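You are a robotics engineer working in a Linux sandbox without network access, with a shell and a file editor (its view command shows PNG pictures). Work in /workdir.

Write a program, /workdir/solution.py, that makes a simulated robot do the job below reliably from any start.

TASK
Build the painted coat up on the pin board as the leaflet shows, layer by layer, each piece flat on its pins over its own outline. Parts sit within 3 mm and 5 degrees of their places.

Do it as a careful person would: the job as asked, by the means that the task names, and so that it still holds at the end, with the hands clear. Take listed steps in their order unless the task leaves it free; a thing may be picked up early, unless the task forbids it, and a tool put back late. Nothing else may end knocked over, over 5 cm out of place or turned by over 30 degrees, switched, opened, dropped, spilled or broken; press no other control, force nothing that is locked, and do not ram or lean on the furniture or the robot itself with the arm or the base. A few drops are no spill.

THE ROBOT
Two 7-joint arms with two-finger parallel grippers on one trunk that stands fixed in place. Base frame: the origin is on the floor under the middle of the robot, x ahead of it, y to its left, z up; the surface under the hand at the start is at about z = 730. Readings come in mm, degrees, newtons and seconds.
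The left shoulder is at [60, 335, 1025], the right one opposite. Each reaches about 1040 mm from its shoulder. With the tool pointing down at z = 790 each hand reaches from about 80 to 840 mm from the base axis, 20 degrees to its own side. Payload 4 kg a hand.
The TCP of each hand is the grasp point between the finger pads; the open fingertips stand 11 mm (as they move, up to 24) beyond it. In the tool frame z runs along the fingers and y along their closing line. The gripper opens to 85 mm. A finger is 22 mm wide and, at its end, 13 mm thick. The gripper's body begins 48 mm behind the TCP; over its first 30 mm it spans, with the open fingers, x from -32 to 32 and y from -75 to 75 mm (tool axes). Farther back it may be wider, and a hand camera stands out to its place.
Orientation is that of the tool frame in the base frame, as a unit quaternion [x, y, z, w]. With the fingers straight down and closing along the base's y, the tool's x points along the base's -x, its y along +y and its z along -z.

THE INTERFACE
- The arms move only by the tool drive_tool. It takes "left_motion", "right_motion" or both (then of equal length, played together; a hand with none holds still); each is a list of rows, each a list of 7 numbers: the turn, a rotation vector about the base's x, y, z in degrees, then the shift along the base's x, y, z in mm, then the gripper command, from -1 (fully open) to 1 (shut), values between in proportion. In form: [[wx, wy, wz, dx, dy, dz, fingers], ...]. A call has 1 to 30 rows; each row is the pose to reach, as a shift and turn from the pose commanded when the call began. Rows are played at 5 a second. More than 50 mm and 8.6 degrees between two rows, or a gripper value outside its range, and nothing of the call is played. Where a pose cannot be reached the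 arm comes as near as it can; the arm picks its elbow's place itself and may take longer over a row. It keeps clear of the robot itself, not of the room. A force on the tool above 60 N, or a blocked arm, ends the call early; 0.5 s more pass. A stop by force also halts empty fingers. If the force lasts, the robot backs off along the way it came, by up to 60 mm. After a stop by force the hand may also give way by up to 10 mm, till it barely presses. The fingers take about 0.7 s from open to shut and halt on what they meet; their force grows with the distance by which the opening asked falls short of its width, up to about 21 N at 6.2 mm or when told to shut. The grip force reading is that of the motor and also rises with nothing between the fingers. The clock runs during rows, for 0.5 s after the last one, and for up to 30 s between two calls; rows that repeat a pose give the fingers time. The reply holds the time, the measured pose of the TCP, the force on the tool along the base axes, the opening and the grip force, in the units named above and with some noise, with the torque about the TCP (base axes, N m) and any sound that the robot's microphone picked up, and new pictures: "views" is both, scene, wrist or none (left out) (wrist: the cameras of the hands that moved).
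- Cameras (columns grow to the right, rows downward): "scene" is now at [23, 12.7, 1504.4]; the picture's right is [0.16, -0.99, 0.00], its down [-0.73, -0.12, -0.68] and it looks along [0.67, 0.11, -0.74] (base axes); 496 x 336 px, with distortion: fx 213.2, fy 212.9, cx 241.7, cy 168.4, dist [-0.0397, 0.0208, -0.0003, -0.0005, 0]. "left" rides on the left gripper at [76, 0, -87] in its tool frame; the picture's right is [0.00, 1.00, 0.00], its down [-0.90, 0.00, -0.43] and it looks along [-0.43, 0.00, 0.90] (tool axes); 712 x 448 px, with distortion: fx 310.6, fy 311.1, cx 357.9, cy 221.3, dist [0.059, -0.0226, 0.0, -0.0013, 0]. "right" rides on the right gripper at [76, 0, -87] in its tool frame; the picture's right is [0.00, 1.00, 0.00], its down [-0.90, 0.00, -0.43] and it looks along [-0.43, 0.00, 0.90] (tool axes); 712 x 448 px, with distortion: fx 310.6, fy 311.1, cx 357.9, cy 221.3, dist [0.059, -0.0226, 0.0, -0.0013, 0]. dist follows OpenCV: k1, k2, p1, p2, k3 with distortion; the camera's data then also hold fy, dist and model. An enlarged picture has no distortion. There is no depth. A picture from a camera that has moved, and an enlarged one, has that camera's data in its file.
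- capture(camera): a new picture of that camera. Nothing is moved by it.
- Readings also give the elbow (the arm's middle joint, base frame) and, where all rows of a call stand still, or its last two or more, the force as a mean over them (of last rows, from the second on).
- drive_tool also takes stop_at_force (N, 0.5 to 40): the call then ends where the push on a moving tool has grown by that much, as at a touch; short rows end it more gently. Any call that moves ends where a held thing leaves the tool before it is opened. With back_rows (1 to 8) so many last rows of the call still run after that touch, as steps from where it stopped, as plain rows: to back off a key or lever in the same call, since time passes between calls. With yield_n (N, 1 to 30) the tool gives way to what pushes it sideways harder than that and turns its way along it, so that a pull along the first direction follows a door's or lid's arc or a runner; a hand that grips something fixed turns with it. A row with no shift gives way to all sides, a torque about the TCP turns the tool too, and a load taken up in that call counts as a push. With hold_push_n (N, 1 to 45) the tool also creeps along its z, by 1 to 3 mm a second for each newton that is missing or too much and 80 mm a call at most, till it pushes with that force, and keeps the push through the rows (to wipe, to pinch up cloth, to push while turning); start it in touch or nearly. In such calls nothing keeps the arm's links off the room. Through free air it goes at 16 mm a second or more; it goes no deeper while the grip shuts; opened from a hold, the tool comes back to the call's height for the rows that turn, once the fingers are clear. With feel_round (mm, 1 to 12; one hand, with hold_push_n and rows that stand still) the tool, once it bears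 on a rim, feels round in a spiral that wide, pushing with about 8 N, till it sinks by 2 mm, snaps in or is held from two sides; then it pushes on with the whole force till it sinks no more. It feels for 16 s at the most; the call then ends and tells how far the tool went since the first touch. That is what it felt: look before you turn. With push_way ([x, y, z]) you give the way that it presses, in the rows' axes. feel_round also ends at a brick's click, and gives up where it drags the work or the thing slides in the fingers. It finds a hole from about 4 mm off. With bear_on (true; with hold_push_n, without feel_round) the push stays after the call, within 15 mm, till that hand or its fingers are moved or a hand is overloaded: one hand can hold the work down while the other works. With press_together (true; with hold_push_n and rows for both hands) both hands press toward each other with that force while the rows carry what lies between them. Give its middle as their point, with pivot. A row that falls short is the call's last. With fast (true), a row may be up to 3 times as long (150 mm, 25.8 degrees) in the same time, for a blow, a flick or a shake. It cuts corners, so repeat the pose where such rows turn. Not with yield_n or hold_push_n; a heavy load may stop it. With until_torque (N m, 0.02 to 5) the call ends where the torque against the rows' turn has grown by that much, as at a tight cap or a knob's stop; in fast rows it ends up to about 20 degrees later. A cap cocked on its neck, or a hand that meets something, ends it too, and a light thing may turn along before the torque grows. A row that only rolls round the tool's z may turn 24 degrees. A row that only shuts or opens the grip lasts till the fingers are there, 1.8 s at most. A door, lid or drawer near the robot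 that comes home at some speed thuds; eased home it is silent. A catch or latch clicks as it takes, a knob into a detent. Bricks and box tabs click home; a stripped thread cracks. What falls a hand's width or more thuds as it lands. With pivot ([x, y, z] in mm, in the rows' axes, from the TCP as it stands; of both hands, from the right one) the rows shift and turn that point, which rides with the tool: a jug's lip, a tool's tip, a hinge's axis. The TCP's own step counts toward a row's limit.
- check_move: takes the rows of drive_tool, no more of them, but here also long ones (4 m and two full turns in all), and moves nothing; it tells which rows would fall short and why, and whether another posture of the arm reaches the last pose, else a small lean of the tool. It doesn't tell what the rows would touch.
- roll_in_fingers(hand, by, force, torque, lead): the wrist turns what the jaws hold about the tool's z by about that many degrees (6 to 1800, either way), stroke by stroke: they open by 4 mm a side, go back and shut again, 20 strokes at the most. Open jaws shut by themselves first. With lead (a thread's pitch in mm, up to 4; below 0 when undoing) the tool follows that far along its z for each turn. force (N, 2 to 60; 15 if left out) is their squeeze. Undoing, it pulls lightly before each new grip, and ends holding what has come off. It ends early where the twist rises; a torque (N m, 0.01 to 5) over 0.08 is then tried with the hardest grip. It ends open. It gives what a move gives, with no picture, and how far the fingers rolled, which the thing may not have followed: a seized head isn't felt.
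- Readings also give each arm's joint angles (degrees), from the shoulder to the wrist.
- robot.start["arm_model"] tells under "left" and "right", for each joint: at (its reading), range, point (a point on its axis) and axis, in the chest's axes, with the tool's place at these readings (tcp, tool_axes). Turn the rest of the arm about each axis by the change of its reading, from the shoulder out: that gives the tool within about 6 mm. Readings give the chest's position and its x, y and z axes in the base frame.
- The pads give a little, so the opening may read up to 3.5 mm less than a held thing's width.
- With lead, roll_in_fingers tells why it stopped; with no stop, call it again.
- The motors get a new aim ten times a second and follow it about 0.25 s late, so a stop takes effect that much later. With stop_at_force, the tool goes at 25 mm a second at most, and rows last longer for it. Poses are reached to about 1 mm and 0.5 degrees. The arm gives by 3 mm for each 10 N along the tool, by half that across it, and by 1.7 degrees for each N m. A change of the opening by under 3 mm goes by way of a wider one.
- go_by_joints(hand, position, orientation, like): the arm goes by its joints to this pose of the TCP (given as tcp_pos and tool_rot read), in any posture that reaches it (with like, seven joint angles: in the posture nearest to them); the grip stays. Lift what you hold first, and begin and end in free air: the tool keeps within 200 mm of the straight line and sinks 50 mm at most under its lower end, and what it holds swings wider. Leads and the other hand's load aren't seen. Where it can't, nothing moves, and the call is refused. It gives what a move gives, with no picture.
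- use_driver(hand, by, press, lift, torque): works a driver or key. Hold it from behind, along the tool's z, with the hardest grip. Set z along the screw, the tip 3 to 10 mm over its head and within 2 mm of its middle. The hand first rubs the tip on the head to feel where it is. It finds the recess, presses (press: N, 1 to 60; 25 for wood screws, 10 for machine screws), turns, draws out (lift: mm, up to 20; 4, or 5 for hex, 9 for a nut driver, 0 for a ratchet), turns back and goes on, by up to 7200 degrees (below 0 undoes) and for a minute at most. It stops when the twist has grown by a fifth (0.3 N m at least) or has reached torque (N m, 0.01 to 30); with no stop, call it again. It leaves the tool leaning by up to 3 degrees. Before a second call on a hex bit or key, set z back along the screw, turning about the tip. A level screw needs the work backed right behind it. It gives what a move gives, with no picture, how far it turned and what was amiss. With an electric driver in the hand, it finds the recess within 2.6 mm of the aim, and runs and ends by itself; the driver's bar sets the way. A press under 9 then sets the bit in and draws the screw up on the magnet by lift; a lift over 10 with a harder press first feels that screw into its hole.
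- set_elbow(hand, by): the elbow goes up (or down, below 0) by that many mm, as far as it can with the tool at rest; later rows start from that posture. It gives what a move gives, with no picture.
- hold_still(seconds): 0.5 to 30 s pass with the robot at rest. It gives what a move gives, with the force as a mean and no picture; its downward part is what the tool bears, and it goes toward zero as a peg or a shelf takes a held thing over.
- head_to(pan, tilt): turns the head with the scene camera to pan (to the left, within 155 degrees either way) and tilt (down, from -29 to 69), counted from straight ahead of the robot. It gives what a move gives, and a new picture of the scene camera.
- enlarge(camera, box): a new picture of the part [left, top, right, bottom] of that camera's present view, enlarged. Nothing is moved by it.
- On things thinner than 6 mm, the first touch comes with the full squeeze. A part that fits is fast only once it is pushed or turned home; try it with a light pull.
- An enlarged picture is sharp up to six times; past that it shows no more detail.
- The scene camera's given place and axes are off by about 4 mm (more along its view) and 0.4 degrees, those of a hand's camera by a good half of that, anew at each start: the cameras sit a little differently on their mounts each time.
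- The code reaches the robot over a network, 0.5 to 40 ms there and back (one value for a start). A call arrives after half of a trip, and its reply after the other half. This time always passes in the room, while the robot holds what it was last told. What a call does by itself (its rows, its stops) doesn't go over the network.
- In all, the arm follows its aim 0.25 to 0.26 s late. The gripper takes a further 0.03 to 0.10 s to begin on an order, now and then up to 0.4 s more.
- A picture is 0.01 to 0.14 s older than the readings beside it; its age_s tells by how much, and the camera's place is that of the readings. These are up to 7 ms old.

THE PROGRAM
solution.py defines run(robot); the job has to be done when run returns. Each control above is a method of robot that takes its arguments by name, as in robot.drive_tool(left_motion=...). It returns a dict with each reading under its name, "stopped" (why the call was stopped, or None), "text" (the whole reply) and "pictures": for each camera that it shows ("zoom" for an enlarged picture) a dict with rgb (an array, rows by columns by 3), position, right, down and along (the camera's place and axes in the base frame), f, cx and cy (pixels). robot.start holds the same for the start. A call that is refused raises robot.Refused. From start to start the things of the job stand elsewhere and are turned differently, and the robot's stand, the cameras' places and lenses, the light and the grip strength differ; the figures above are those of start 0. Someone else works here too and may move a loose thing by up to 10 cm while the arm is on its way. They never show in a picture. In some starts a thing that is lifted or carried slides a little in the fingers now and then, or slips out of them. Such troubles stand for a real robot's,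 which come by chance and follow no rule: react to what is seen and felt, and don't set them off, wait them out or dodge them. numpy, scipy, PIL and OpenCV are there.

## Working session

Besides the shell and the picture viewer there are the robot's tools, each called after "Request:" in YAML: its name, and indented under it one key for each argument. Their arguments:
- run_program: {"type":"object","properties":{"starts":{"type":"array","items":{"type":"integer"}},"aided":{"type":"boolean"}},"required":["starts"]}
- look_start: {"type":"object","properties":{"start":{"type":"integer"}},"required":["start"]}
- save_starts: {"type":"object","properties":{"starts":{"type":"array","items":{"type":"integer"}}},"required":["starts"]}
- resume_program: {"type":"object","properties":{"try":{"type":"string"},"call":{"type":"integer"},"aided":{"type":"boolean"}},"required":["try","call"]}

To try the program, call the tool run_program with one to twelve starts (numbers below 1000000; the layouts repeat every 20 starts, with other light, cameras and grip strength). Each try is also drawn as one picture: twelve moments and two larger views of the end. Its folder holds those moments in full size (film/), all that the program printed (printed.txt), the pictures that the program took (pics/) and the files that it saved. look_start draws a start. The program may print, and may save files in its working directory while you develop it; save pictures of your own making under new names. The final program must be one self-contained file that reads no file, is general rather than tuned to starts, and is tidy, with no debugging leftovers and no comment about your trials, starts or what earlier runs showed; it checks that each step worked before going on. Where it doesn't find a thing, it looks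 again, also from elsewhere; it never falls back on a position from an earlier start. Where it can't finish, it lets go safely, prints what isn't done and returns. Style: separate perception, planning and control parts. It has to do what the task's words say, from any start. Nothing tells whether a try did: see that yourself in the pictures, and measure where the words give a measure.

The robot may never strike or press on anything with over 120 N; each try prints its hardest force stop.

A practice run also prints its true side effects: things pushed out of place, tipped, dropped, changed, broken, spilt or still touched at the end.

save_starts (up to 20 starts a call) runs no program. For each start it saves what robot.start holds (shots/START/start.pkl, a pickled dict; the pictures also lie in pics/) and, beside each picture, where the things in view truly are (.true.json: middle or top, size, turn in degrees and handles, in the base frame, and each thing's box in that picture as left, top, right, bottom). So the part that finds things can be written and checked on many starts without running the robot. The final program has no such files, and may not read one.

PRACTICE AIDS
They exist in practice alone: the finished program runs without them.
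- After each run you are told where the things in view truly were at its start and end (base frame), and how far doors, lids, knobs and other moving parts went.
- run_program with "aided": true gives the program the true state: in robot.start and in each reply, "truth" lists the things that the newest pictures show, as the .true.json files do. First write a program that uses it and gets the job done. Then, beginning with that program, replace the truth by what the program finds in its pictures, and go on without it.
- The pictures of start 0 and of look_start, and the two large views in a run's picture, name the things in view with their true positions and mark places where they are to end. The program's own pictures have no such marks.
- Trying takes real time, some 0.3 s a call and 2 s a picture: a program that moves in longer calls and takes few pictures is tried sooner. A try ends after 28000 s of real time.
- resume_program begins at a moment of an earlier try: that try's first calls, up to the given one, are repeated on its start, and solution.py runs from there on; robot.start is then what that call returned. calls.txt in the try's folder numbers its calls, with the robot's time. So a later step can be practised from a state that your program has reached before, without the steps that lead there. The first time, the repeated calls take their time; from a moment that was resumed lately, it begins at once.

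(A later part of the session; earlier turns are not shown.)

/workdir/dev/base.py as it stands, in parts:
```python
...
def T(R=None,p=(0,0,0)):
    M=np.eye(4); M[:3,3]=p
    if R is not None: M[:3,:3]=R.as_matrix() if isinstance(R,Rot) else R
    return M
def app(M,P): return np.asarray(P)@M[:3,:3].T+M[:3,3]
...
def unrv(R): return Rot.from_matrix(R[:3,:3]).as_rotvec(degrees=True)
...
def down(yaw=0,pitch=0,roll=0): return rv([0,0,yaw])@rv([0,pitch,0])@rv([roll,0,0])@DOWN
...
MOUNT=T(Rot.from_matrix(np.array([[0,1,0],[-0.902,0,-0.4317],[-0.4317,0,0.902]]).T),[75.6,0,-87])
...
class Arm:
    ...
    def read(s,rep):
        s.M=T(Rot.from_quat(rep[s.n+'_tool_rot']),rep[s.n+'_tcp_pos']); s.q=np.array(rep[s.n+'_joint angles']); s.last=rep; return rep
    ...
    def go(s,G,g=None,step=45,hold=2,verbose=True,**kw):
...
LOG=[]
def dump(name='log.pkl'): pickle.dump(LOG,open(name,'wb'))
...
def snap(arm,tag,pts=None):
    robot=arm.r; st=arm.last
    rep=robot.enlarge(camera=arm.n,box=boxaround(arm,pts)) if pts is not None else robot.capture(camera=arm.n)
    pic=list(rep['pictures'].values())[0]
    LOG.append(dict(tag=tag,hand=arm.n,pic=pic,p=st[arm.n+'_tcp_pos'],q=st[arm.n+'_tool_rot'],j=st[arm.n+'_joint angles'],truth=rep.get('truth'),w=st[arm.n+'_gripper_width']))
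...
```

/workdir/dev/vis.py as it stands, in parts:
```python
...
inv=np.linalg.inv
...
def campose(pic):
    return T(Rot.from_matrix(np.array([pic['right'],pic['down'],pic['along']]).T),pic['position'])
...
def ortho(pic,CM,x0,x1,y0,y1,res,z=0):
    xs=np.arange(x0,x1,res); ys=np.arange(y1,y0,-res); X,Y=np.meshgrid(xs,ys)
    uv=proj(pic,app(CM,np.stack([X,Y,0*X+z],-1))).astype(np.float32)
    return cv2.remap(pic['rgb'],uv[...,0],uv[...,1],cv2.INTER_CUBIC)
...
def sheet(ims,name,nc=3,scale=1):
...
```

View /workdir/start0/pics/000_scene.png

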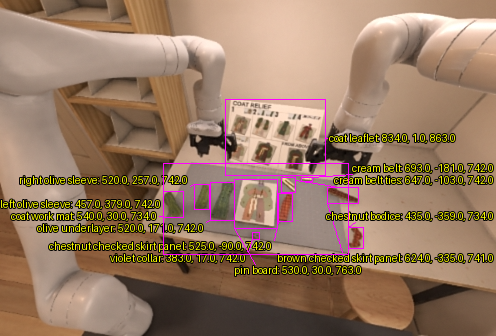

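View /workdir/dev/ortho.png

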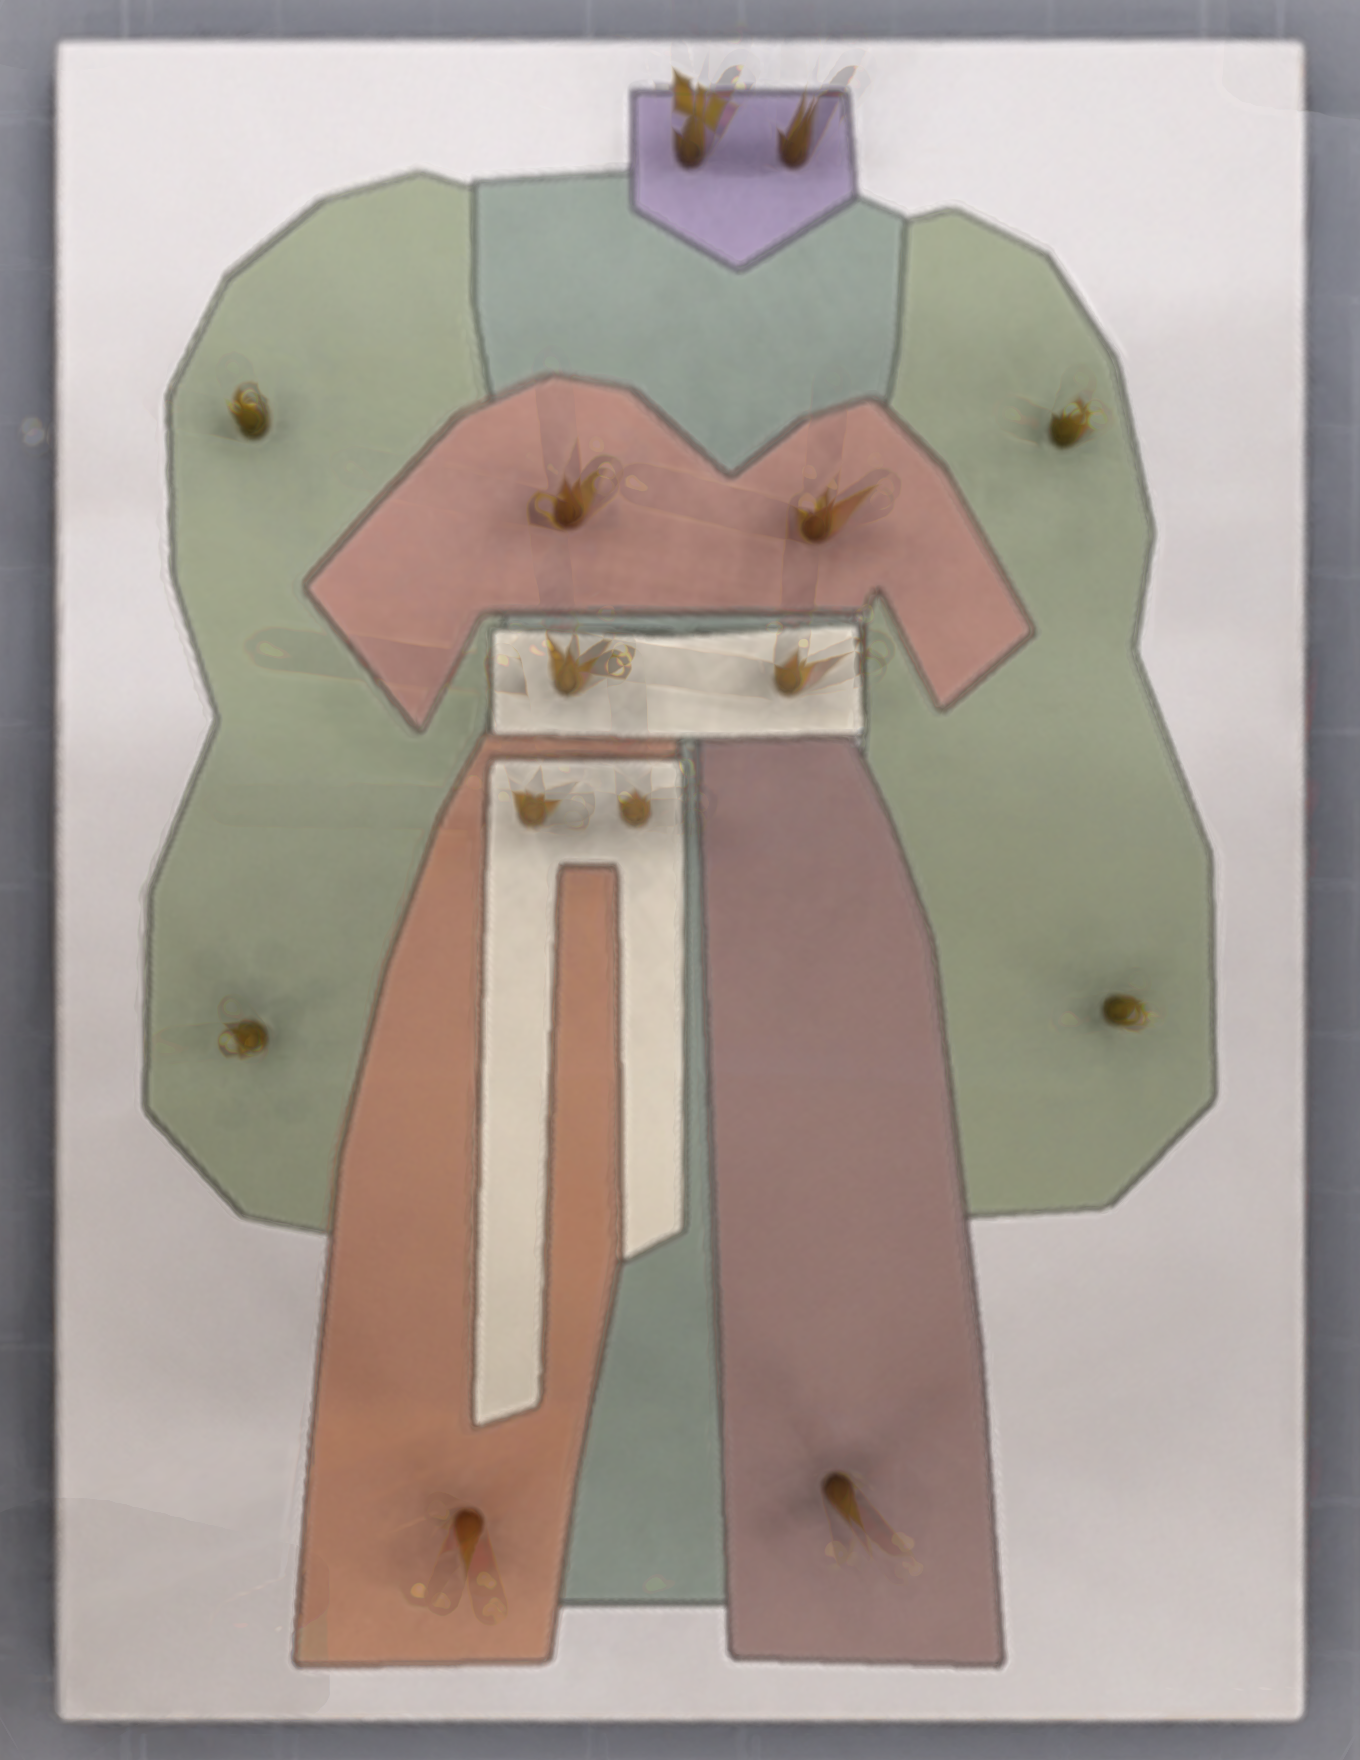

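```bash
cd /workdir/dev; cat > t0.py <<'E'
import pickle,json,glob,numpy as np
for s in range(20):
    st=pickle.load(open(f'../shots/{s}/start.pkl','rb'))
    seen={}
    for f in glob.glob(f'../shots/{s}/pics/*.true.json'):
        d=json.load(open(f)); d=d if isinstance(d,list) else d.get('things',d)
        for t in d: seen[t['name']]=t
    if s==0: print(json.dumps(seen,indent=0)[:2500].replace('\n',' '))
    print(s,' | '.join('%s %s y%s t%s'%(n.replace('checked ','')[:11],t.get('centre'),t.get('yaw'),t.get('tilt',0)) for n,t in seen.items() if 'centre' in t and (t['size'][2]==9 or 'board' in n or 'belt' in n)))
E
python t0.py; python -c "
import pickle,numpy as np
np.set_printoptions(precision=2,suppress=True)
segs,n,X=pickle.load(open('c1.pkl','rb')); print(n,len(segs),X)
print([np.round(s,2).ravel().tolist() for s in segs])"
```

```text
{ "left olive sleeve": { "name": "left olive sleeve", "centre": [ 457.0, 379.0, 742.0 ], "size": [ 48.0, 133.0, 9.0 ], "yaw": -45.0, "tilt": 0, "foot_top_z": [ 738.0, 747.0 ], "box": [ 493, 31, 590, 152 ] }, "right olive sleeve": { "name": "right olive sleeve", "centre": [ 520.0, 257.0, 742.0 ], "size": [ 46.0, 125.0, 9.0 ], "yaw": -90.0, "tilt": 0, "foot_top_z": [ 738.0, 747.0 ], "box": [ 404, 94, 452, 206 ] }, "olive underlayer": { "name": "olive underlayer", "centre": [ 520.0, 171.0, 742.0 ], "size": [ 66.0, 187.0, 9.0 ], "yaw": -90.0, "tilt": 0, "foot_top_z": [ 738.0, 747.0 ], "box": [ 314, 61, 380, 228 ] }, "chestnut checked skirt panel": { "name": "chestnut checked skirt panel", "centre": [ 525.0, -90.0, 742.0 ], "size": [ 48.0, 129.0, 9.0 ], "yaw": -91.0, "tilt": 0, "foot_top_z": [ 738.0, 747.0 ], "box": [ 86, 96, 138, 212 ] }, "brown checked skirt panel": { "name": "brown checked skirt panel", "centre": [ 624.0, -335.0,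 741.0 ], "size": [ 39.0, 129.0, 9.0 ], "yaw": 160.0, "tilt": 6, "foot_top_z": [ 730.0, 752.0 ], "box": [ -10, 236, 2, 264 ] }, "chestnut bodice": { "name": "chestnut bodice", "centre": [ 435.0, -359.0, 734.0 ], "size": [ 91.0, 45.0, 9.0 ], "yaw": 162.0, "tilt": 0, "foot_top_z": [ 730.0, 739.0 ] }, "violet collar": { "name": "violet collar", "centre": [ 383.0, 17.0, 742.0 ], "size": [ 28.0, 22.0, 9.0 ], "yaw": 77.0, "tilt": 0, "foot_top_z": [ 738.0, 747.0 ], "box": [ 162, -10, 200, 21 ] }, "cream belt ties": { "name": "cream belt ties", "centre": [ 647.0, -103.0, 742.0 ], "size": [ 26.0, 83.0, 9.0 ], "yaw": -40.0, "tilt": 0, "foot_top_z": [ 738.0, 747.0 ], "box": [ 108, 224, 176, 276 ] }, "cream belt": { "name": "cream belt", "centre": [ 693.0, -181.0, 742.0 ], "size": [ 46.0, 14.0, 9.0 ], "yaw": -86.0, "tilt": 0, "foot_top_z": [ 738.0, 747.0 ], "box": [ 67, 274, 112, 288 ] }, "pin board": { "name": "pin board", "centre": [ 530.0, 30.0, 763.0 ], "size": [ 156.0, 210.0, 50.0 ], "yaw": -90.0, "tilt": 0, "foot_top_z": [ 738.0, 788.0 ], "box": [ 122, 56, 302, 247 ] }, "coat work mat": { "name": "coat work mat", "centre": [ 540.0, 30.0, 734.0 ], "size": [ 700.0, 340.0, 8.0 ], "yaw": -90.0, "tilt": 0, "foot_top_z": [ 730.0, 738.0 ], "box": [ -10, -10, 570, 289 ] }, "coat leaflet": { "name": "coat leaflet", "centre": [ 834.0, 1.0, 863.0 ], "size": [ 420.0, 193.0, 265.0 ], "yaw": -92.0, "tilt": 0, "foot_top_z": [ 730.0, 995.0 ], "box": [ 46, 296, 384, 453 ] } }
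0 left olive  [457.0, 379.0, 742.0] y-45.0 t0 | right olive [520.0, 257.0, 742.0] y-90.0 t0 | olive under [520.0, 171.0, 742.0] y-90.0 t0 | chestnut sk [525.0, -90.0, 742.0] y-91.0 t0 | brown skirt [624.0, -335.0, 741.0] y160.0 t6 | chestnut bo [435.0, -359.0, 734.0] y162.0 t0 | violet coll [383.0, 17.0, 742.0] y77.0 t0 | cream belt  [647.0, -103.0, 742.0] y-40.0 t0 | cream belt [693.0, -181.0, 742.0] y-86.0 t0 | pin board [530.0, 30.0, 763.0] y-90.0 t0
1 left olive  [503.0, 370.0, 734.0] y-93.0 t0 | right olive [400.0, 241.0, 742.0] y-163.0 t0 | olive under [470.0, 121.0, 742.0] y-90.0 t0 | chestnut sk [430.0, -155.0, 742.0] y-90.0 t0 | brown skirt [412.0, -315.0, 742.0] y-175.0 t0 | chestnut bo [549.0, -170.0, 742.0] y-94.0 t0 | violet coll [643.0, -343.0, 742.0] y77.0 t0 | cream belt  [473.0, -405.0, 739.0] y9.0 t6 | cream belt [536.0, -343.0, 742.0] y-36.0 t0 | pin board [480.0, -20.0, 763.0] y-90.0 t0
2 left olive  [413.0, 327.0, 742.0] y-70.0 t0 | right olive [480.0, 470.0, 738.0] y67.0 t9 | olive under [429.0, 218.0, 742.0] y81.0 t0 | chestnut sk [484.0, -215.0, 742.0] y-86.0 t0 | brown skirt [430.0, -132.0, 742.0] y-90.0 t0 | chestnut bo [624.0, -130.0, 742.0] y-80.0 t0 | violet coll [342.0, -264.0, 742.0] y167.0 t0 | cream belt  [425.0, -344.0, 734.0] y-5.0 t0 | cream belt [508.0, -309.0, 734.0] y-174.0 t0 | pin board [480.0, 80.0, 763.0] y-90.0 t0
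3 left olive  [549.0, 335.0, 742.0] y35.0 t7 | right olive [570.0, 207.0, 742.0] y-90.0 t0 | olive under [639.0, 136.0, 742.0] y89.0 t0 | chestnut sk [530.0, -155.0, 742.0] y-90.0 t0 | brown skirt [461.0, -336.0, 742.0] y-14.0 t0 | chestnut bo [689.0, -349.0, 742.0] y162.0 t0 | violet coll [703.0, -265.0, 742.0] y-19.0 t0 | cream belt  [557.0, -391.0, 740.0] y14.0 t7 | cream belt [739.0, -141.0, 742.0] y102.0 t0 | pin board [580.0, -20.0, 763.0] y-90.0 t0
4 left olive  [431.0, 219.0, 742.0] y39.0 t0 | right olive [420.0, 107.0, 742.0] y-90.0 t0 | olive under [420.0, 21.0, 742.0] y-90.0 t0 | chestnut sk [380.0, -255.0, 742.0] y-90.0 t0 | brown skirt [380.0, -332.0, 742.0] y-90.0 t0 | chestnut bo [472.0, -499.0, 739.0] y93.0 t6 | violet coll [436.0, -416.0, 742.0] y-171.0 t0 | cream belt  [544.0, -266.0, 742.0] y146.0 t0 | cream belt [597.0, -406.0, 742.0] y121.0 t0 | pin board [430.0, -120.0, 763.0] y-90.0 t0
5 left olive  [367.0, 399.0, 741.0] y23.0 t5 | right olive [523.0, 285.0, 742.0] y56.0 t0 | olive under [420.0, 171.0, 742.0] y-90.0 t0 | chestnut sk [401.0, -86.0, 742.0] y-91.0 t0 | brown skirt [291.0, -326.0, 742.0] y-174.0 t7 | chestnut bo [525.0, -230.0, 742.0] y-90.0 t0 | violet coll [471.0, -216.0, 742.0] y-103.0 t0 | cream belt  [436.0, -301.0, 742.0] y80.0 t0 | cream belt [616.0, -266.0, 741.0] y-41.0 t18 | pin board [430.0, 30.0, 763.0] y-90.0 t0
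6 left olive  [392.0, 426.0, 742.0] y144.0 t0 | right olive [537.0, 342.0, 742.0] y-104.0 t0 | olive under [507.0, 231.0, 742.0] y94.0 t0 | chestnut sk [380.0, -55.0, 742.0] y-90.0 t0 | brown skirt [380.0, -132.0, 742.0] y-90.0 t0 | chestnut bo [609.0, -203.0, 742.0] y7.0 t0 | violet coll [544.0, -264.0, 742.0] y31.0 t0 | cream belt  [437.0, -261.0, 742.0] y-113.0 t0 | cream belt [576.0, 1.0, 742.0] y119.0 t0 | pin board [430.0, 80.0, 763.0] y-90.0 t0
7 left olive  [455.0, 336.0, 742.0] y-32.0 t8 | right olive [430.0, 204.0, 742.0] y94.0 t0 | olive under [470.0, 121.0, 742.0] y-90.0 t0 | chestnut sk [461.0, -213.0, 742.0] y103.0 t0 | brown skirt [442.0, -292.0, 742.0] y93.0 t0 | chestnut bo [670.0, -287.0, 741.0] y-151.0 t10 | violet coll [330.0, -71.0, 742.0] y-61.0 t0 | cream belt  [516.0, -435.0, 734.0] y116.0 t0 | cream belt [337.0, -303.0, 742.0] y-68.0 t0 | pin board [480.0, -20.0, 763.0] y-90.0 t0
8 left olive  [415.0, 232.0, 742.0] y11.0 t7 | right olive [420.0, 107.0, 742.0] y-90.0 t0 | olive under [420.0, 21.0, 742.0] y-90.0 t0 | chestnut sk [469.0, -295.0, 742.0] y-120.0 t0 | brown skirt [563.0, -416.0, 742.0] y68.0 t0 | chestnut bo [579.0, -197.0, 742.0] y-90.0 t0 | violet coll [373.0, -346.0, 742.0] y-106.0 t0 | cream belt  [362.0, -477.0, 741.0] y-41.0 t15 | cream belt [329.0, -254.0, 742.0] y-68.0 t0 | pin board [430.0, -120.0, 763.0] y-90.0 t0
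9 left olive  [331.0, 454.0, 740.0] y-54.0 t7 | right olive [370.0, 307.0, 742.0] y-90.0 t0 | olive under [370.0, 221.0, 742.0] y-90.0 t0 | chestnut sk [330.0, -55.0, 742.0] y-90.0 t0 | brown skirt [330.0, -132.0, 742.0] y-90.0 t0 | chestnut bo [545.0, -182.0, 742.0] y16.0 t0 | violet coll [504.0, -87.0, 742.0] y-114.0 t0 | cream belt  [461.0, -324.0, 734.0] y-155.0 t0 | cream belt [353.0, -264.0, 742.0] y-35.0 t0 | pin board [380.0, 80.0, 763.0] y-90.0 t0
10 left olive  [396.0, 354.0, 742.0] y-70.0 t0 | right olive [420.0, 257.0, 742.0] y-90.0 t0 | olive under [420.0, 171.0, 742.0] y-90.0 t0 | chestnut sk [337.0, -162.0, 742.0] y138.0 t0 | brown skirt [462.0, -383.0, 734.0] y33.0 t0 | chestnut bo [522.0, -140.0, 742.0] y45.0 t0 | violet coll [588.0, -219.0, 742.0] y40.0 t0 | cream belt  [282.0, -291.0, 742.0] y12.0 t0 | cream belt [441.0, -240.0, 742.0] y83.0 t0 | pin board [430.0, 30.0, 763.0] y-90.0 t0
11 left olive  [445.0, 220.0, 742.0] y14.0 t0 | right olive [470.0, 107.0, 742.0] y-90.0 t0 | olive under [470.0, 21.0, 742.0] y-90.0 t0 | chestnut sk [430.0, -255.0, 742.0] y-90.0 t0 | brown skirt [507.0, -426.0, 742.0] y-16.0 t0 | chestnut bo [610.0, -349.0, 742.0] y-132.0 t0 | violet coll [644.0, -250.0, 742.0] y-95.0 t0 | cream belt  [424.0, -483.0, 741.0] y4.0 t8 | cream belt [352.0, -420.0, 742.0] y54.0 t0 | pin board [480.0, -120.0, 763.0] y-90.0 t0
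12 left olive  [436.0, 317.0, 742.0] y-171.0 t0 | right olive [470.0, 207.0, 742.0] y-90.0 t0 | olive under [470.0, 121.0, 742.0] y-90.0 t0 | chestnut sk [623.0, -389.0, 738.0] y95.0 t13 | brown skirt [446.0, -154.0, 742.0] y93.0 t0 | chestnut bo [624.0, -174.0, 742.0] y97.0 t0 | violet coll [609.0, 91.0, 742.0] y-149.0 t0 | cream belt  [379.0, -376.0, 740.0] y-113.0 t28 | cream belt [529.0, -269.0, 742.0] y-77.0 t0 | pin board [480.0, -20.0, 763.0] y-90.0 t0
13 left olive  [334.0, 275.0, 742.0] y-122.0 t0 | right olive [370.0, 157.0, 742.0] y-90.0 t0 | olive under [370.0, 71.0, 742.0] y-90.0 t0 | chestnut sk [330.0, -205.0, 742.0] y-90.0 t0 | brown skirt [470.0, -399.0, 742.0] y-164.0 t0 | chestnut bo [518.0, -231.0, 742.0] y93.0 t0 | violet coll [537.0, -138.0, 742.0] y106.0 t0 | cream belt  [284.0, -334.0, 742.0] y-84.0 t0 | cream belt [298.0, -475.0, 734.0] y106.0 t0 | pin board [380.0, -70.0, 763.0] y-90.0 t0
14 left olive  [372.0, 406.0, 740.0] y-130.0 t6 | right olive [416.0, 262.0, 742.0] y85.0 t0 | olive under [370.0, 171.0, 742.0] y-90.0 t0 | chestnut sk [330.0, -105.0, 742.0] y-90.0 t0 | brown skirt [276.0, -231.0, 742.0] y-161.0 t0 | chestnut bo [533.0, -139.0, 742.0] y-83.0 t0 | violet coll [244.0, -50.0, 742.0] y151.0 t0 | cream belt  [411.0, -335.0, 739.0] y80.0 t26 | cream belt [428.0, -129.0, 742.0] y-134.0 t0 | pin board [380.0, 30.0, 763.0] y-90.0 t0
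15 left olive  [433.0, 377.0, 742.0] y177.0 t0 | right olive [605.0, 262.0, 742.0] y109.0 t0 | olive under [520.0, 171.0, 742.0] y-90.0 t0 | chestnut sk [480.0, -105.0, 742.0] y-90.0 t0 | brown skirt [434.0, -210.0, 742.0] y102.0 t0 | chestnut bo [648.0, -222.0, 742.0] y-78.0 t0 | violet coll [674.0, 31.0, 742.0] y-72.0 t0 | cream belt  [602.0, -356.0, 739.0] y168.0 t6 | cream belt [496.0, -388.0, 734.0] y25.0 t0 | pin board [530.0, 30.0, 763.0] y-90.0 t0
16 left olive  [522.0, 347.0, 741.0] y-10.0 t6 | right olive [378.0, 243.0, 742.0] y155.0 t0 | olive under [561.0, 163.0, 742.0] y110.0 t0 | chestnut sk [385.0, -407.0, 739.0] y53.0 t5 | brown skirt [352.0, -213.0, 742.0] y0.0 t0 | chestnut bo [544.0, -340.0, 742.0] y31.0 t0 | violet coll [518.0, -262.0, 742.0] y-171.0 t0 | cream belt  [478.0, -162.0, 742.0] y-19.0 t0 | cream belt [644.0, -320.0, 742.0] y-109.0 t0 | pin board [480.0, -20.0, 763.0] y-90.0 t0
17 left olive  [402.0, 338.0, 741.0] y-39.0 t8 | right olive [370.0, 207.0, 742.0] y-90.0 t0 | olive under [370.0, 121.0, 742.0] y-90.0 t0 | chestnut sk [429.0, -160.0, 742.0] y-76.0 t0 | brown skirt [330.0, -232.0, 742.0] y-90.0 t0 | chestnut bo [419.0, -350.0, 742.0] y106.0 t0 | violet coll [437.0, -249.0, 742.0] y21.0 t0 | cream belt  [242.0, -341.0, 742.0] y158.0 t0 | cream belt [499.0, -383.0, 737.0] y9.0 t90 | pin board [380.0, -20.0, 763.0] y-90.0 t0
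18 left olive  [455.0, 367.0, 742.0] y13.0 t0 | right olive [370.0, 257.0, 742.0] y-90.0 t0 | olive under [370.0, 171.0, 742.0] y-90.0 t0 | chestnut sk [330.0, -105.0, 742.0] y-90.0 t0 | brown skirt [335.0, -364.0, 739.0] y-175.0 t4 | chestnut bo [552.0, -232.0, 742.0] y-159.0 t0 | violet coll [436.0, -170.0, 742.0] y38.0 t0 | cream belt  [275.0, -201.0, 742.0] y20.0 t0 | cream belt [384.0, -214.0, 742.0] y83.0 t0 | pin board [380.0, 30.0, 763.0] y-90.0 t0
19 left olive  [416.0, 337.0, 741.0] y-69.0 t12 | right olive [426.0, 221.0, 742.0] y85.0 t0 | olive under [470.0, 121.0, 742.0] y-90.0 t0 | chestnut sk [430.0, -155.0, 742.0] y-90.0 t0 | brown skirt [430.0, -232.0, 742.0] y-90.0 t0 | chestnut bo [556.0, -420.0, 734.0] y-25.0 t0 | violet coll [461.0, -329.0, 742.0] y-70.0 t0 | cream belt  [373.0, -282.0, 742.0] y87.0 t0 | cream belt [626.0, -57.0, 742.0] y-153.0 t0 | pin board [480.0, -20.0, 763.0] y-90.0 t0
62 66 {'left': array([-0.49,  1.88, -3.28,  0.26,  0.02,  0.29, -1.72, -0.07,  2.41,
       -0.05, -0.02, -0.33]), 'right': array([-1.  , -0.43, -4.47,  0.14, -0.06,  0.02, -0.09,  0.08,  1.34,
       -0.03,  0.02,  0.14])}
[[-6.0, 98.61, 21.0, 98.59], [20.99, 98.5, 21.93, 85.62], [22.16, 85.37, 7.44, 76.15], [7.35, 76.2, -5.98, 84.03], [-5.96, 84.0, -5.86, 98.5], [-25.97, 86.58, -32.7, 88.76], [-32.71, 88.38, -44.83, 84.98], [-44.81, 84.83, -56.46, 75.25], [-56.38, 75.44, -63.71, 60.8], [-63.91, 60.87, -63.3, 37.5], [-63.17, 37.53, -57.78, 20.32], [-57.71, 20.14, -66.23, -1.51], [-66.19, -1.5, -66.75, -28.5], [-66.85, -28.48, -54.41, -41.8], [-54.56, -41.65, -43.74, -44.07], [28.18, 82.39, 34.12, 84.03], [34.18, 84.11, 45.86, 78.23], [45.87, 78.25, 54.47, 65.23], [54.57, 65.27, 59.24, 43.5], [59.2, 43.51, 56.84, 28.52], [57.01, 28.5, 66.49, 3.12], [66.45, 3.12, 66.98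, -27.75], [66.75, -27.5, 53.68, -40.81], [53.74, -40.72, 35.86, -41.88], [-6.0, 88.54, -25.9, 87.32], [-25.69, 87.0, -25.71, 73.12], [-25.94, 73.11, -23.68, 60.19], [22.0, 85.62, 28.25, 82.89], [28.23, 82.62, 27.43, 70.01], [27.67, 69.99, 26.01, 59.75], [-15.0, -90.26, 5.87, -90.19], [-24.6, 33.42, -32.29, 18.52], [-32.61, 18.54, -47.05, 36.61], [-47.06, 36.91, -27.41, 58.42], [-27.39, 58.23, -15.94, 63.41], [-15.87, 63.3, -5.87, 61.54], [-5.94, 61.43, 6.16, 50.51], [6.57, 50.5, 15.81, 57.93], [15.8, 57.82, 24.43, 60.52], [24.53, 60.28, 33.08, 51.71], [33.09, 51.73, 44.55, 31.16], [44.29, 30.95, 32.88, 21.09], [32.63, 21.19, 25.06, 36.35], [0.72, -43.81, -6.97, -47.81], [-7.2, -47.5, -7.78, 2.0], [-7.75, 1.93, -15.13, 1.9], [-15.06, 2.0, -17.17, -65.63], [-17.33, -65.77, -25.58, -68.52], [-25.89, -68.37, -24.09, 15.0], [-24.69, 17.85, -30.22, 7.62], [-30.15, 7.56, -36.44, -10.02], [-36.54, -9.99, -42.57, -34.95], [-42.59, -34.98, -48.36, -98.1], [-48.13, -98.12, -16.12, -97.59], [-16.22, -97.48, -11.28, -66.23], [-11.09, -66.26, -7.36, -47.73], [4.74, -52.49, 6.34, -97.12], [6.25, -97.03, 40.38, -98.03], [40.62, -98.11, 36.37, -42.09], [35.9, -42.12, 31.69, -6.87], [31.59, -6.89, 27.55, 4.39], [27.76, 4.49, 22.1, 17.29], [-78.0, -105.0, 78.0, -105.0], [78.0, -105.0, 78.0, 105.0], [78.0, 105.0, -78.0, 105.0], [-78.0, 105.0, -78.0, -105.0]]
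```

```bash
cd /workdir/dev; cat base.py > ../solution.py; cat >> ../solution.py <<'E'
def grip(A,g,n=3):
    A.g=g; return A.read(A.r.drive_tool(**{A.n+'_motion':[[0,0,0,0,0,0,g]]*n}))
def run(robot):
    L=Arm(robot,'left'); R=Arm(robot,'right')
    tr={t['name']:t for t in robot.start['truth']}
    L.go(T(down(30),[350,430,1020]))
    R.go(T(down(-180),[500,-290,900]))
    for g in (-1,-.8,-.6,-.4,-.2,0,.2,.4,.6,.8,.9,1,.6,.2,.17,.14,-.2):
        r=grip(R,g); print('g',g,r['right_gripper_width'],r['right_grip_force'],r['t'])
    for g in (-1,-.55,-.3,0,.35,.7):
        grip(R,g); R.go(T(down(-180),[500,-290,768]),verbose=False); f0=np.array(R.last['right_ft_force'])
        r=R.read(robot.drive_tool(right_motion=[[0,0,0,0,0,-1.0*k,g] for k in range(1,25)],stop_at_force=4))
        r2=R.read(robot.hold_still(seconds=.5))
        print('touch w',r['right_gripper_width'],r['stopped'],r['right_tcp_pos'],r['right_ft_force'],r2['right_tcp_pos'],np.array(r2['right_ft_force'])-f0,unrv(R.M[:3,:3]@down(180).T))
        if g==0: print(r['text'])
        R.go(T(down(-180),[500,-290,780]),verbose=False)
    # side views of the right gripper from the left hand
    C=np.array([450,-60,950.])
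    R.go(T(down(-180),[500,-290,950]))
    R.go(T(down(-90),C))
    Rl=down(-90,-64.5)
    print(Rl@MOUNT[:3,2])
    Rl=down(90,-64.5) if (Rl@MOUNT[:3,2])[1]>0 else Rl
    print(Rl@MOUNT[:3,2],Rl[:,2])
    for Rl in (down(90,90+25.5),down(-90,-(90-25.5)),down(90,64.5),down(-90,-115.5)):
        print(Rl@MOUNT[:3,2],Rl[:,2])
    Rl=down(-90,-64.5)
    c=C+[0,0,10]-Rl@MOUNT[:3,2]*330
    L.go(T(Rl,c-Rl@MOUNT[:3,3]))
    for g in (-1,-.3,.35):
        grip(R,g); snap(L,'side',app(R.M,np.array([[0,y,z] for y in(-85,85) for z in(-90,30)])))
        LOG[-1]['other']=R.M; LOG[-1]['ow']=R.last['right_gripper_width']
    R.go(T(down(-180),C))
    snap(L,'side',app(R.M,np.array([[x,0,z] for x in(-50,130) for z in(-150,30)]))); LOG[-1]['other']=R.M; LOG[-1]['ow']=R.last['right_gripper_width']
    snap(L,'sidefull'); LOG[-1]['other']=R.M
    for g in (-1,-.3,.35):
        grip(R,g); snap(R,'own')
    dump()
E
python - <<'E'
exec(open('/workdir/dev/base.py').read())
for Rl in (down(90,90+25.5),down(-90,-(90-25.5)),down(90,64.5),down(-90,-115.5)):
    print(Rl@MOUNT[:3,2],Rl[:,2],Rl@MOUNT[:3,3])
E
```

```text
[-0. -1. -0.] [-0.   -0.9   0.43] [  0.   111.07  30.78]
[ 0. -1.  0.] [ 0.   -0.9  -0.43] [ -0.   111.07 -30.78]
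[-0.   -0.63 -0.78] [-0.   -0.9  -0.43] [  0.    45.98 105.69]
[ 0.   -0.63  0.78] [ 0.   -0.9   0.43] [  -0.     45.98 -105.69]
```

Request:
run_program:
  starts: [10]
  aided: true

```text
start 10: the program ran to its end; ended at 104 s after 69 calls; force stops 0; side effects: none; picture: runs/006_start10/film.png
truly, at the start (base frame, mm): left olive sleeve middle [396.0, 354.0, 742.0], turned -70.0 degrees; right olive sleeve middle [420.0, 257.0, 742.0], turned -90.0 degrees; olive underlayer middle [420.0, 171.0, 742.0], turned -90.0 degrees; chestnut checked skirt panel middle [337.0, -162.0, 742.0], turned 138.0 degrees; brown checked skirt panel middle [462.0, -383.0, 734.0], turned 33.0 degrees; chestnut bodice middle [522.0, -140.0, 742.0], turned 45.0 degrees; violet collar middle [588.0, -219.0, 742.0], turned 40.0 degrees; cream belt ties middle [282.0, -291.0, 742.0], turned 12.0 degrees; cream belt middle [441.0, -240.0, 742.0], turned 83.0 degrees; coat leaflet middle [725.0, 62.0, 863.0], turned -91.0 degrees; pin board middle [430.0, 30.0, 763.0], turned -90.0 degrees; coat work mat middle [440.0, 30.0, 734.0], turned -90.0 degrees
truly, at the end (base frame, mm): left olive sleeve middle [396.0, 354.0, 742.0], turned -70.0 degrees; right olive sleeve middle [420.0, 257.0, 742.0], turned -90.0 degrees; olive underlayer middle [420.0, 171.0, 742.0], turned -90.0 degrees; chestnut checked skirt panel middle [337.0, -162.0, 742.0], turned 138.0 degrees; brown checked skirt panel middle [411.0, -463.0, 734.0], turned 46.0 degrees; chestnut bodice middle [522.0, -140.0, 742.0], turned 45.0 degrees; violet collar middle [588.0, -219.0, 742.0], turned 40.0 degrees; cream belt ties middle [282.0, -291.0, 742.0], turned 12.0 degrees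; cream belt middle [441.0, -240.0, 742.0], turned 83.0 degrees; pin board middle [430.0, 30.0, 763.0], turned -90.0 degrees; coat work mat middle [440.0, 30.0, 734.0], turned -90.0 degrees; coat leaflet middle [725.0, 62.0, 863.0], turned -91.0 degrees
s the tool got [500.5, -290.4, 759.9] [-0.9, -0.5, 1.1] [500.6, -290.4, 759.9] [-0.1  0.5 -0.7] [0. 0. 0.]
t: 62.4
left_tcp_pos: [347.9, 432.5, 1016.4]
left_tool_rot: [-0.26, 0.966, -0.001, 0.001]
left_ft_force: [-0.7, -0.1, 1.2]
left_wrist_torque: [-0.03, -0.03, -0.04]
left_gripper_width: 85.2
left_grip_force: 0.1
left_joint angles: [-39.4, 2.6, -20.3, 109.9, 0.9, 67.5, 168.7]
left_elbow: [67.1, 343.7, 1443.3]
right_tcp_pos: [500.5, -290.4, 759.9]
right_tool_rot: [1.0, 0.0, 0.0, 0.0]
right_ft_force: [-0.9, -0.5, 1.1]
right_wrist_torque: [0.01, -0.03, 0.0]
right_gripper_width: 42.3
right_grip_force: 0.0
right_joint angles: [7.5, 41.7, 3.7, 107.3, -4.8, 31.2, -0.6]
right_elbow: [336.9, -300.7, 1339.3]
right joints allow a turn about the tool's z of: [230.0, -240.0]
chest position: [-0.2, 0.1, 1024.9]
chest axes: [[1.0, 0.0, 0.0], [0.0, 1.0, 0.0], [0.0, 0.0, 1.0]]
head pan, tilt: [4.3, 63.2]
stopped in row 10 (right hand): the force on the tool changed by as much as was asked; the commanded pose now lies on the row's line, as far along as the tool got
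touch w 27.0 stopped in row 10 (right hand): the force on the tool changed by as much as was asked; the commanded pose now lies on the row's line, as far along as the tool got [499.3, -289.7, 761.6] [-0.6, -0.4, 0.7] [499.4, -290.6, 761.8] [ 0.1 -0.1 -0.9] [0. 0. 0.]
touch w 12.4 stopped in row 8 (right hand): the force on the tool changed by as much as was asked; the commanded pose now lies on the row's line, as far along as the tool got [499.6, -289.8, 762.3] [-0.4, -0.3, 0.1] [499.7, -289.8, 762.3] [-0.3  0.4  0.4] [0.   0.   0.11]
right [ 500. -290.  950.] err [-2.7  0.1  2.2] [-0.    0.11 -0.46] q [ 8.8 22.8  5.4 95.8 -2.4 61.6 -3.2] pred [ 9. 23.  6. 96. -2. 61. -3.] [223.8, -309.5, 1412.3]
right [450. -60. 950.] err [ 0.9 -0.1 -0.4] [-0.16 -0.   -0.  ] q [ 22.1  29.  -19.3  88.4  10.4  64.5  46.4] pred [ 22.  29. -19.  89.  10.  64.  47.] [248.8, -258.6, 1394.2]
[ 0. -1.  0.]
[ 0. -1.  0.] [ 0.   -0.9  -0.43]
[-0. -1. -0.] [-0.   -0.9   0.43]
[ 0. -1.  0.] [ 0.   -0.9  -0.43]
[-0.   -0.63 -0.78] [-0.   -0.9  -0.43]
[ 0.   -0.63  0.78] [ 0.   -0.9   0.43]
left [450.   158.93 990.34] err [ 1.1  -0.13 -1.44] [-0.25  0.02  0.18] q [-15.   32.5   1.  112.9 -63.4  78.1 -33.8] pred [-26.  33. -14. 112. -59.  71. -38.] [275.3, 396.5, 1382.9]
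right [450. -60. 950.] err [ 1.5 -0.3 -0.9] [0.11 0.   0.11] q [ 35.6  27.4   1.9  89.   -1.1  63.6 -33.3] pred [ 36.  27.   2.  89.  -1.  64. -33.] [220.9, -221.2, 1395.8]
```

```bash
cd /workdir/dev; grep -E "^(g |touch)" ../runs/006_start10/printed.txt | sed 's/stopped in row.*tool got//' ; cat > t1.py <<'E'
from vis import *
L=pickle.load(open('../runs/006_start10/log.pkl','rb'))
ims=[]
for k,e in enumerate(L[:4]):
    pic=e['pic']; M=e['other']
    A=T(np.array([[0,0,1],[1,0,0],[0,1,0]]),[-11*0,0,0]) if k<3 else T(np.array([[1,0,0],[0,0,-1],[0,1,0]]),[0,0,0])
    CM=inv(campose(pic))@M@A
    zs=11*np.sign(inv(CM)[2,3]) if k<3 else 0
    x0,x1=(-5,85) if k<3 else (-50,130)
    res=.15 if k<3 else .3
    y1=30; y0=-90 if k<3 else -150
    im=ortho(pic,CM,x0,x1,y0,y1,res,z=zs).copy()
    im=(255*(im/255.)**.6).astype(np.uint8)
    for x in range(int(np.ceil(x0/10))*10,x1,10): cv2.line(im,(int((x-x0)/res),0),(int((x-x0)/res),2000),(255,255,0),1); cv2.putText(im,str(x),(int((x-x0)/res)+2,12),0,.4,(255,0,0))
    for y in range(y0,y1,10): cv2.line(im,(0,int((y1-y)/res)),(2000,int((y1-y)/res)),(0,255,255),1); cv2.putText(im,str(y),(2,int((y1-y)/res)-2),0,.4,(255,0,0))
    ims.append(im); print(e['ow'])
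sheet(ims[:3],'a.png',3); sheet([ims[3]]+[e['pic']['rgb'] for e in L[4:]],'b.png',3,.8)
E
python t1.py
```

```text
g -1 85.0 0.0 9.8
g -0.8 77.0 0.1 11.1
g -0.6 67.9 0.1 12.4
g -0.4 59.9 0.1 13.7
g -0.2 51.1 0.0 15.2
g 0 42.1 0.1 16.6
g 0.2 34.0 0.1 17.9
g 0.4 25.1 0.0 19.2
g 0.6 17.1 0.1 20.3
g 0.8 8.5 0.0 21.6
g 0.9 4.4 0.0 23.1
g 1 0.1 22.4 24.5
g 0.6 17.0 0.1 25.8
g 0.2 33.6 0.1 27.1
g 0.17 35.9 0.0 28.7
g 0.14 36.6 0.1 29.8
g -0.2 51.3 0.1 31.1
touch w 85.1  [498.7, -290.4, 748.7] [-1.2, -0.2, 1.0] [498.8, -290.3, 748.8] [-0.6  0.  -0.2] [0.   0.11 0.  ]
touch w 66.4  [501.5, -289.3, 755.1] [-0.3, -0.7, -0.1] [501.5, -289.3, 755.1] [-0.6  0.5  0. ] [0. 0. 0.]
touch w 55.1  [500.4, -291.3, 757.8] [-1.1, -0.5, 0.2] [500.5, -291.2, 757.8] [-0.1 -0.7  1.3] [0. 0. 0.]
touch w 42.3  [500.5, -290.4, 759.9] [-0.9, -0.5, 1.1] [500.6, -290.4, 759.9] [-0.1  0.5 -0.7] [0. 0. 0.]
touch w 27.0  [499.3, -289.7, 761.6] [-0.6, -0.4, 0.7] [499.4, -290.6, 761.8] [ 0.1 -0.1 -0.9] [0. 0. 0.]
touch w 12.4  [499.6, -289.8, 762.3] [-0.4, -0.3, 0.1] [499.7, -289.8, 762.3] [-0.3  0.4  0.4] [0.   0.   0.11]
84.7
54.8
28.1
28.1
```

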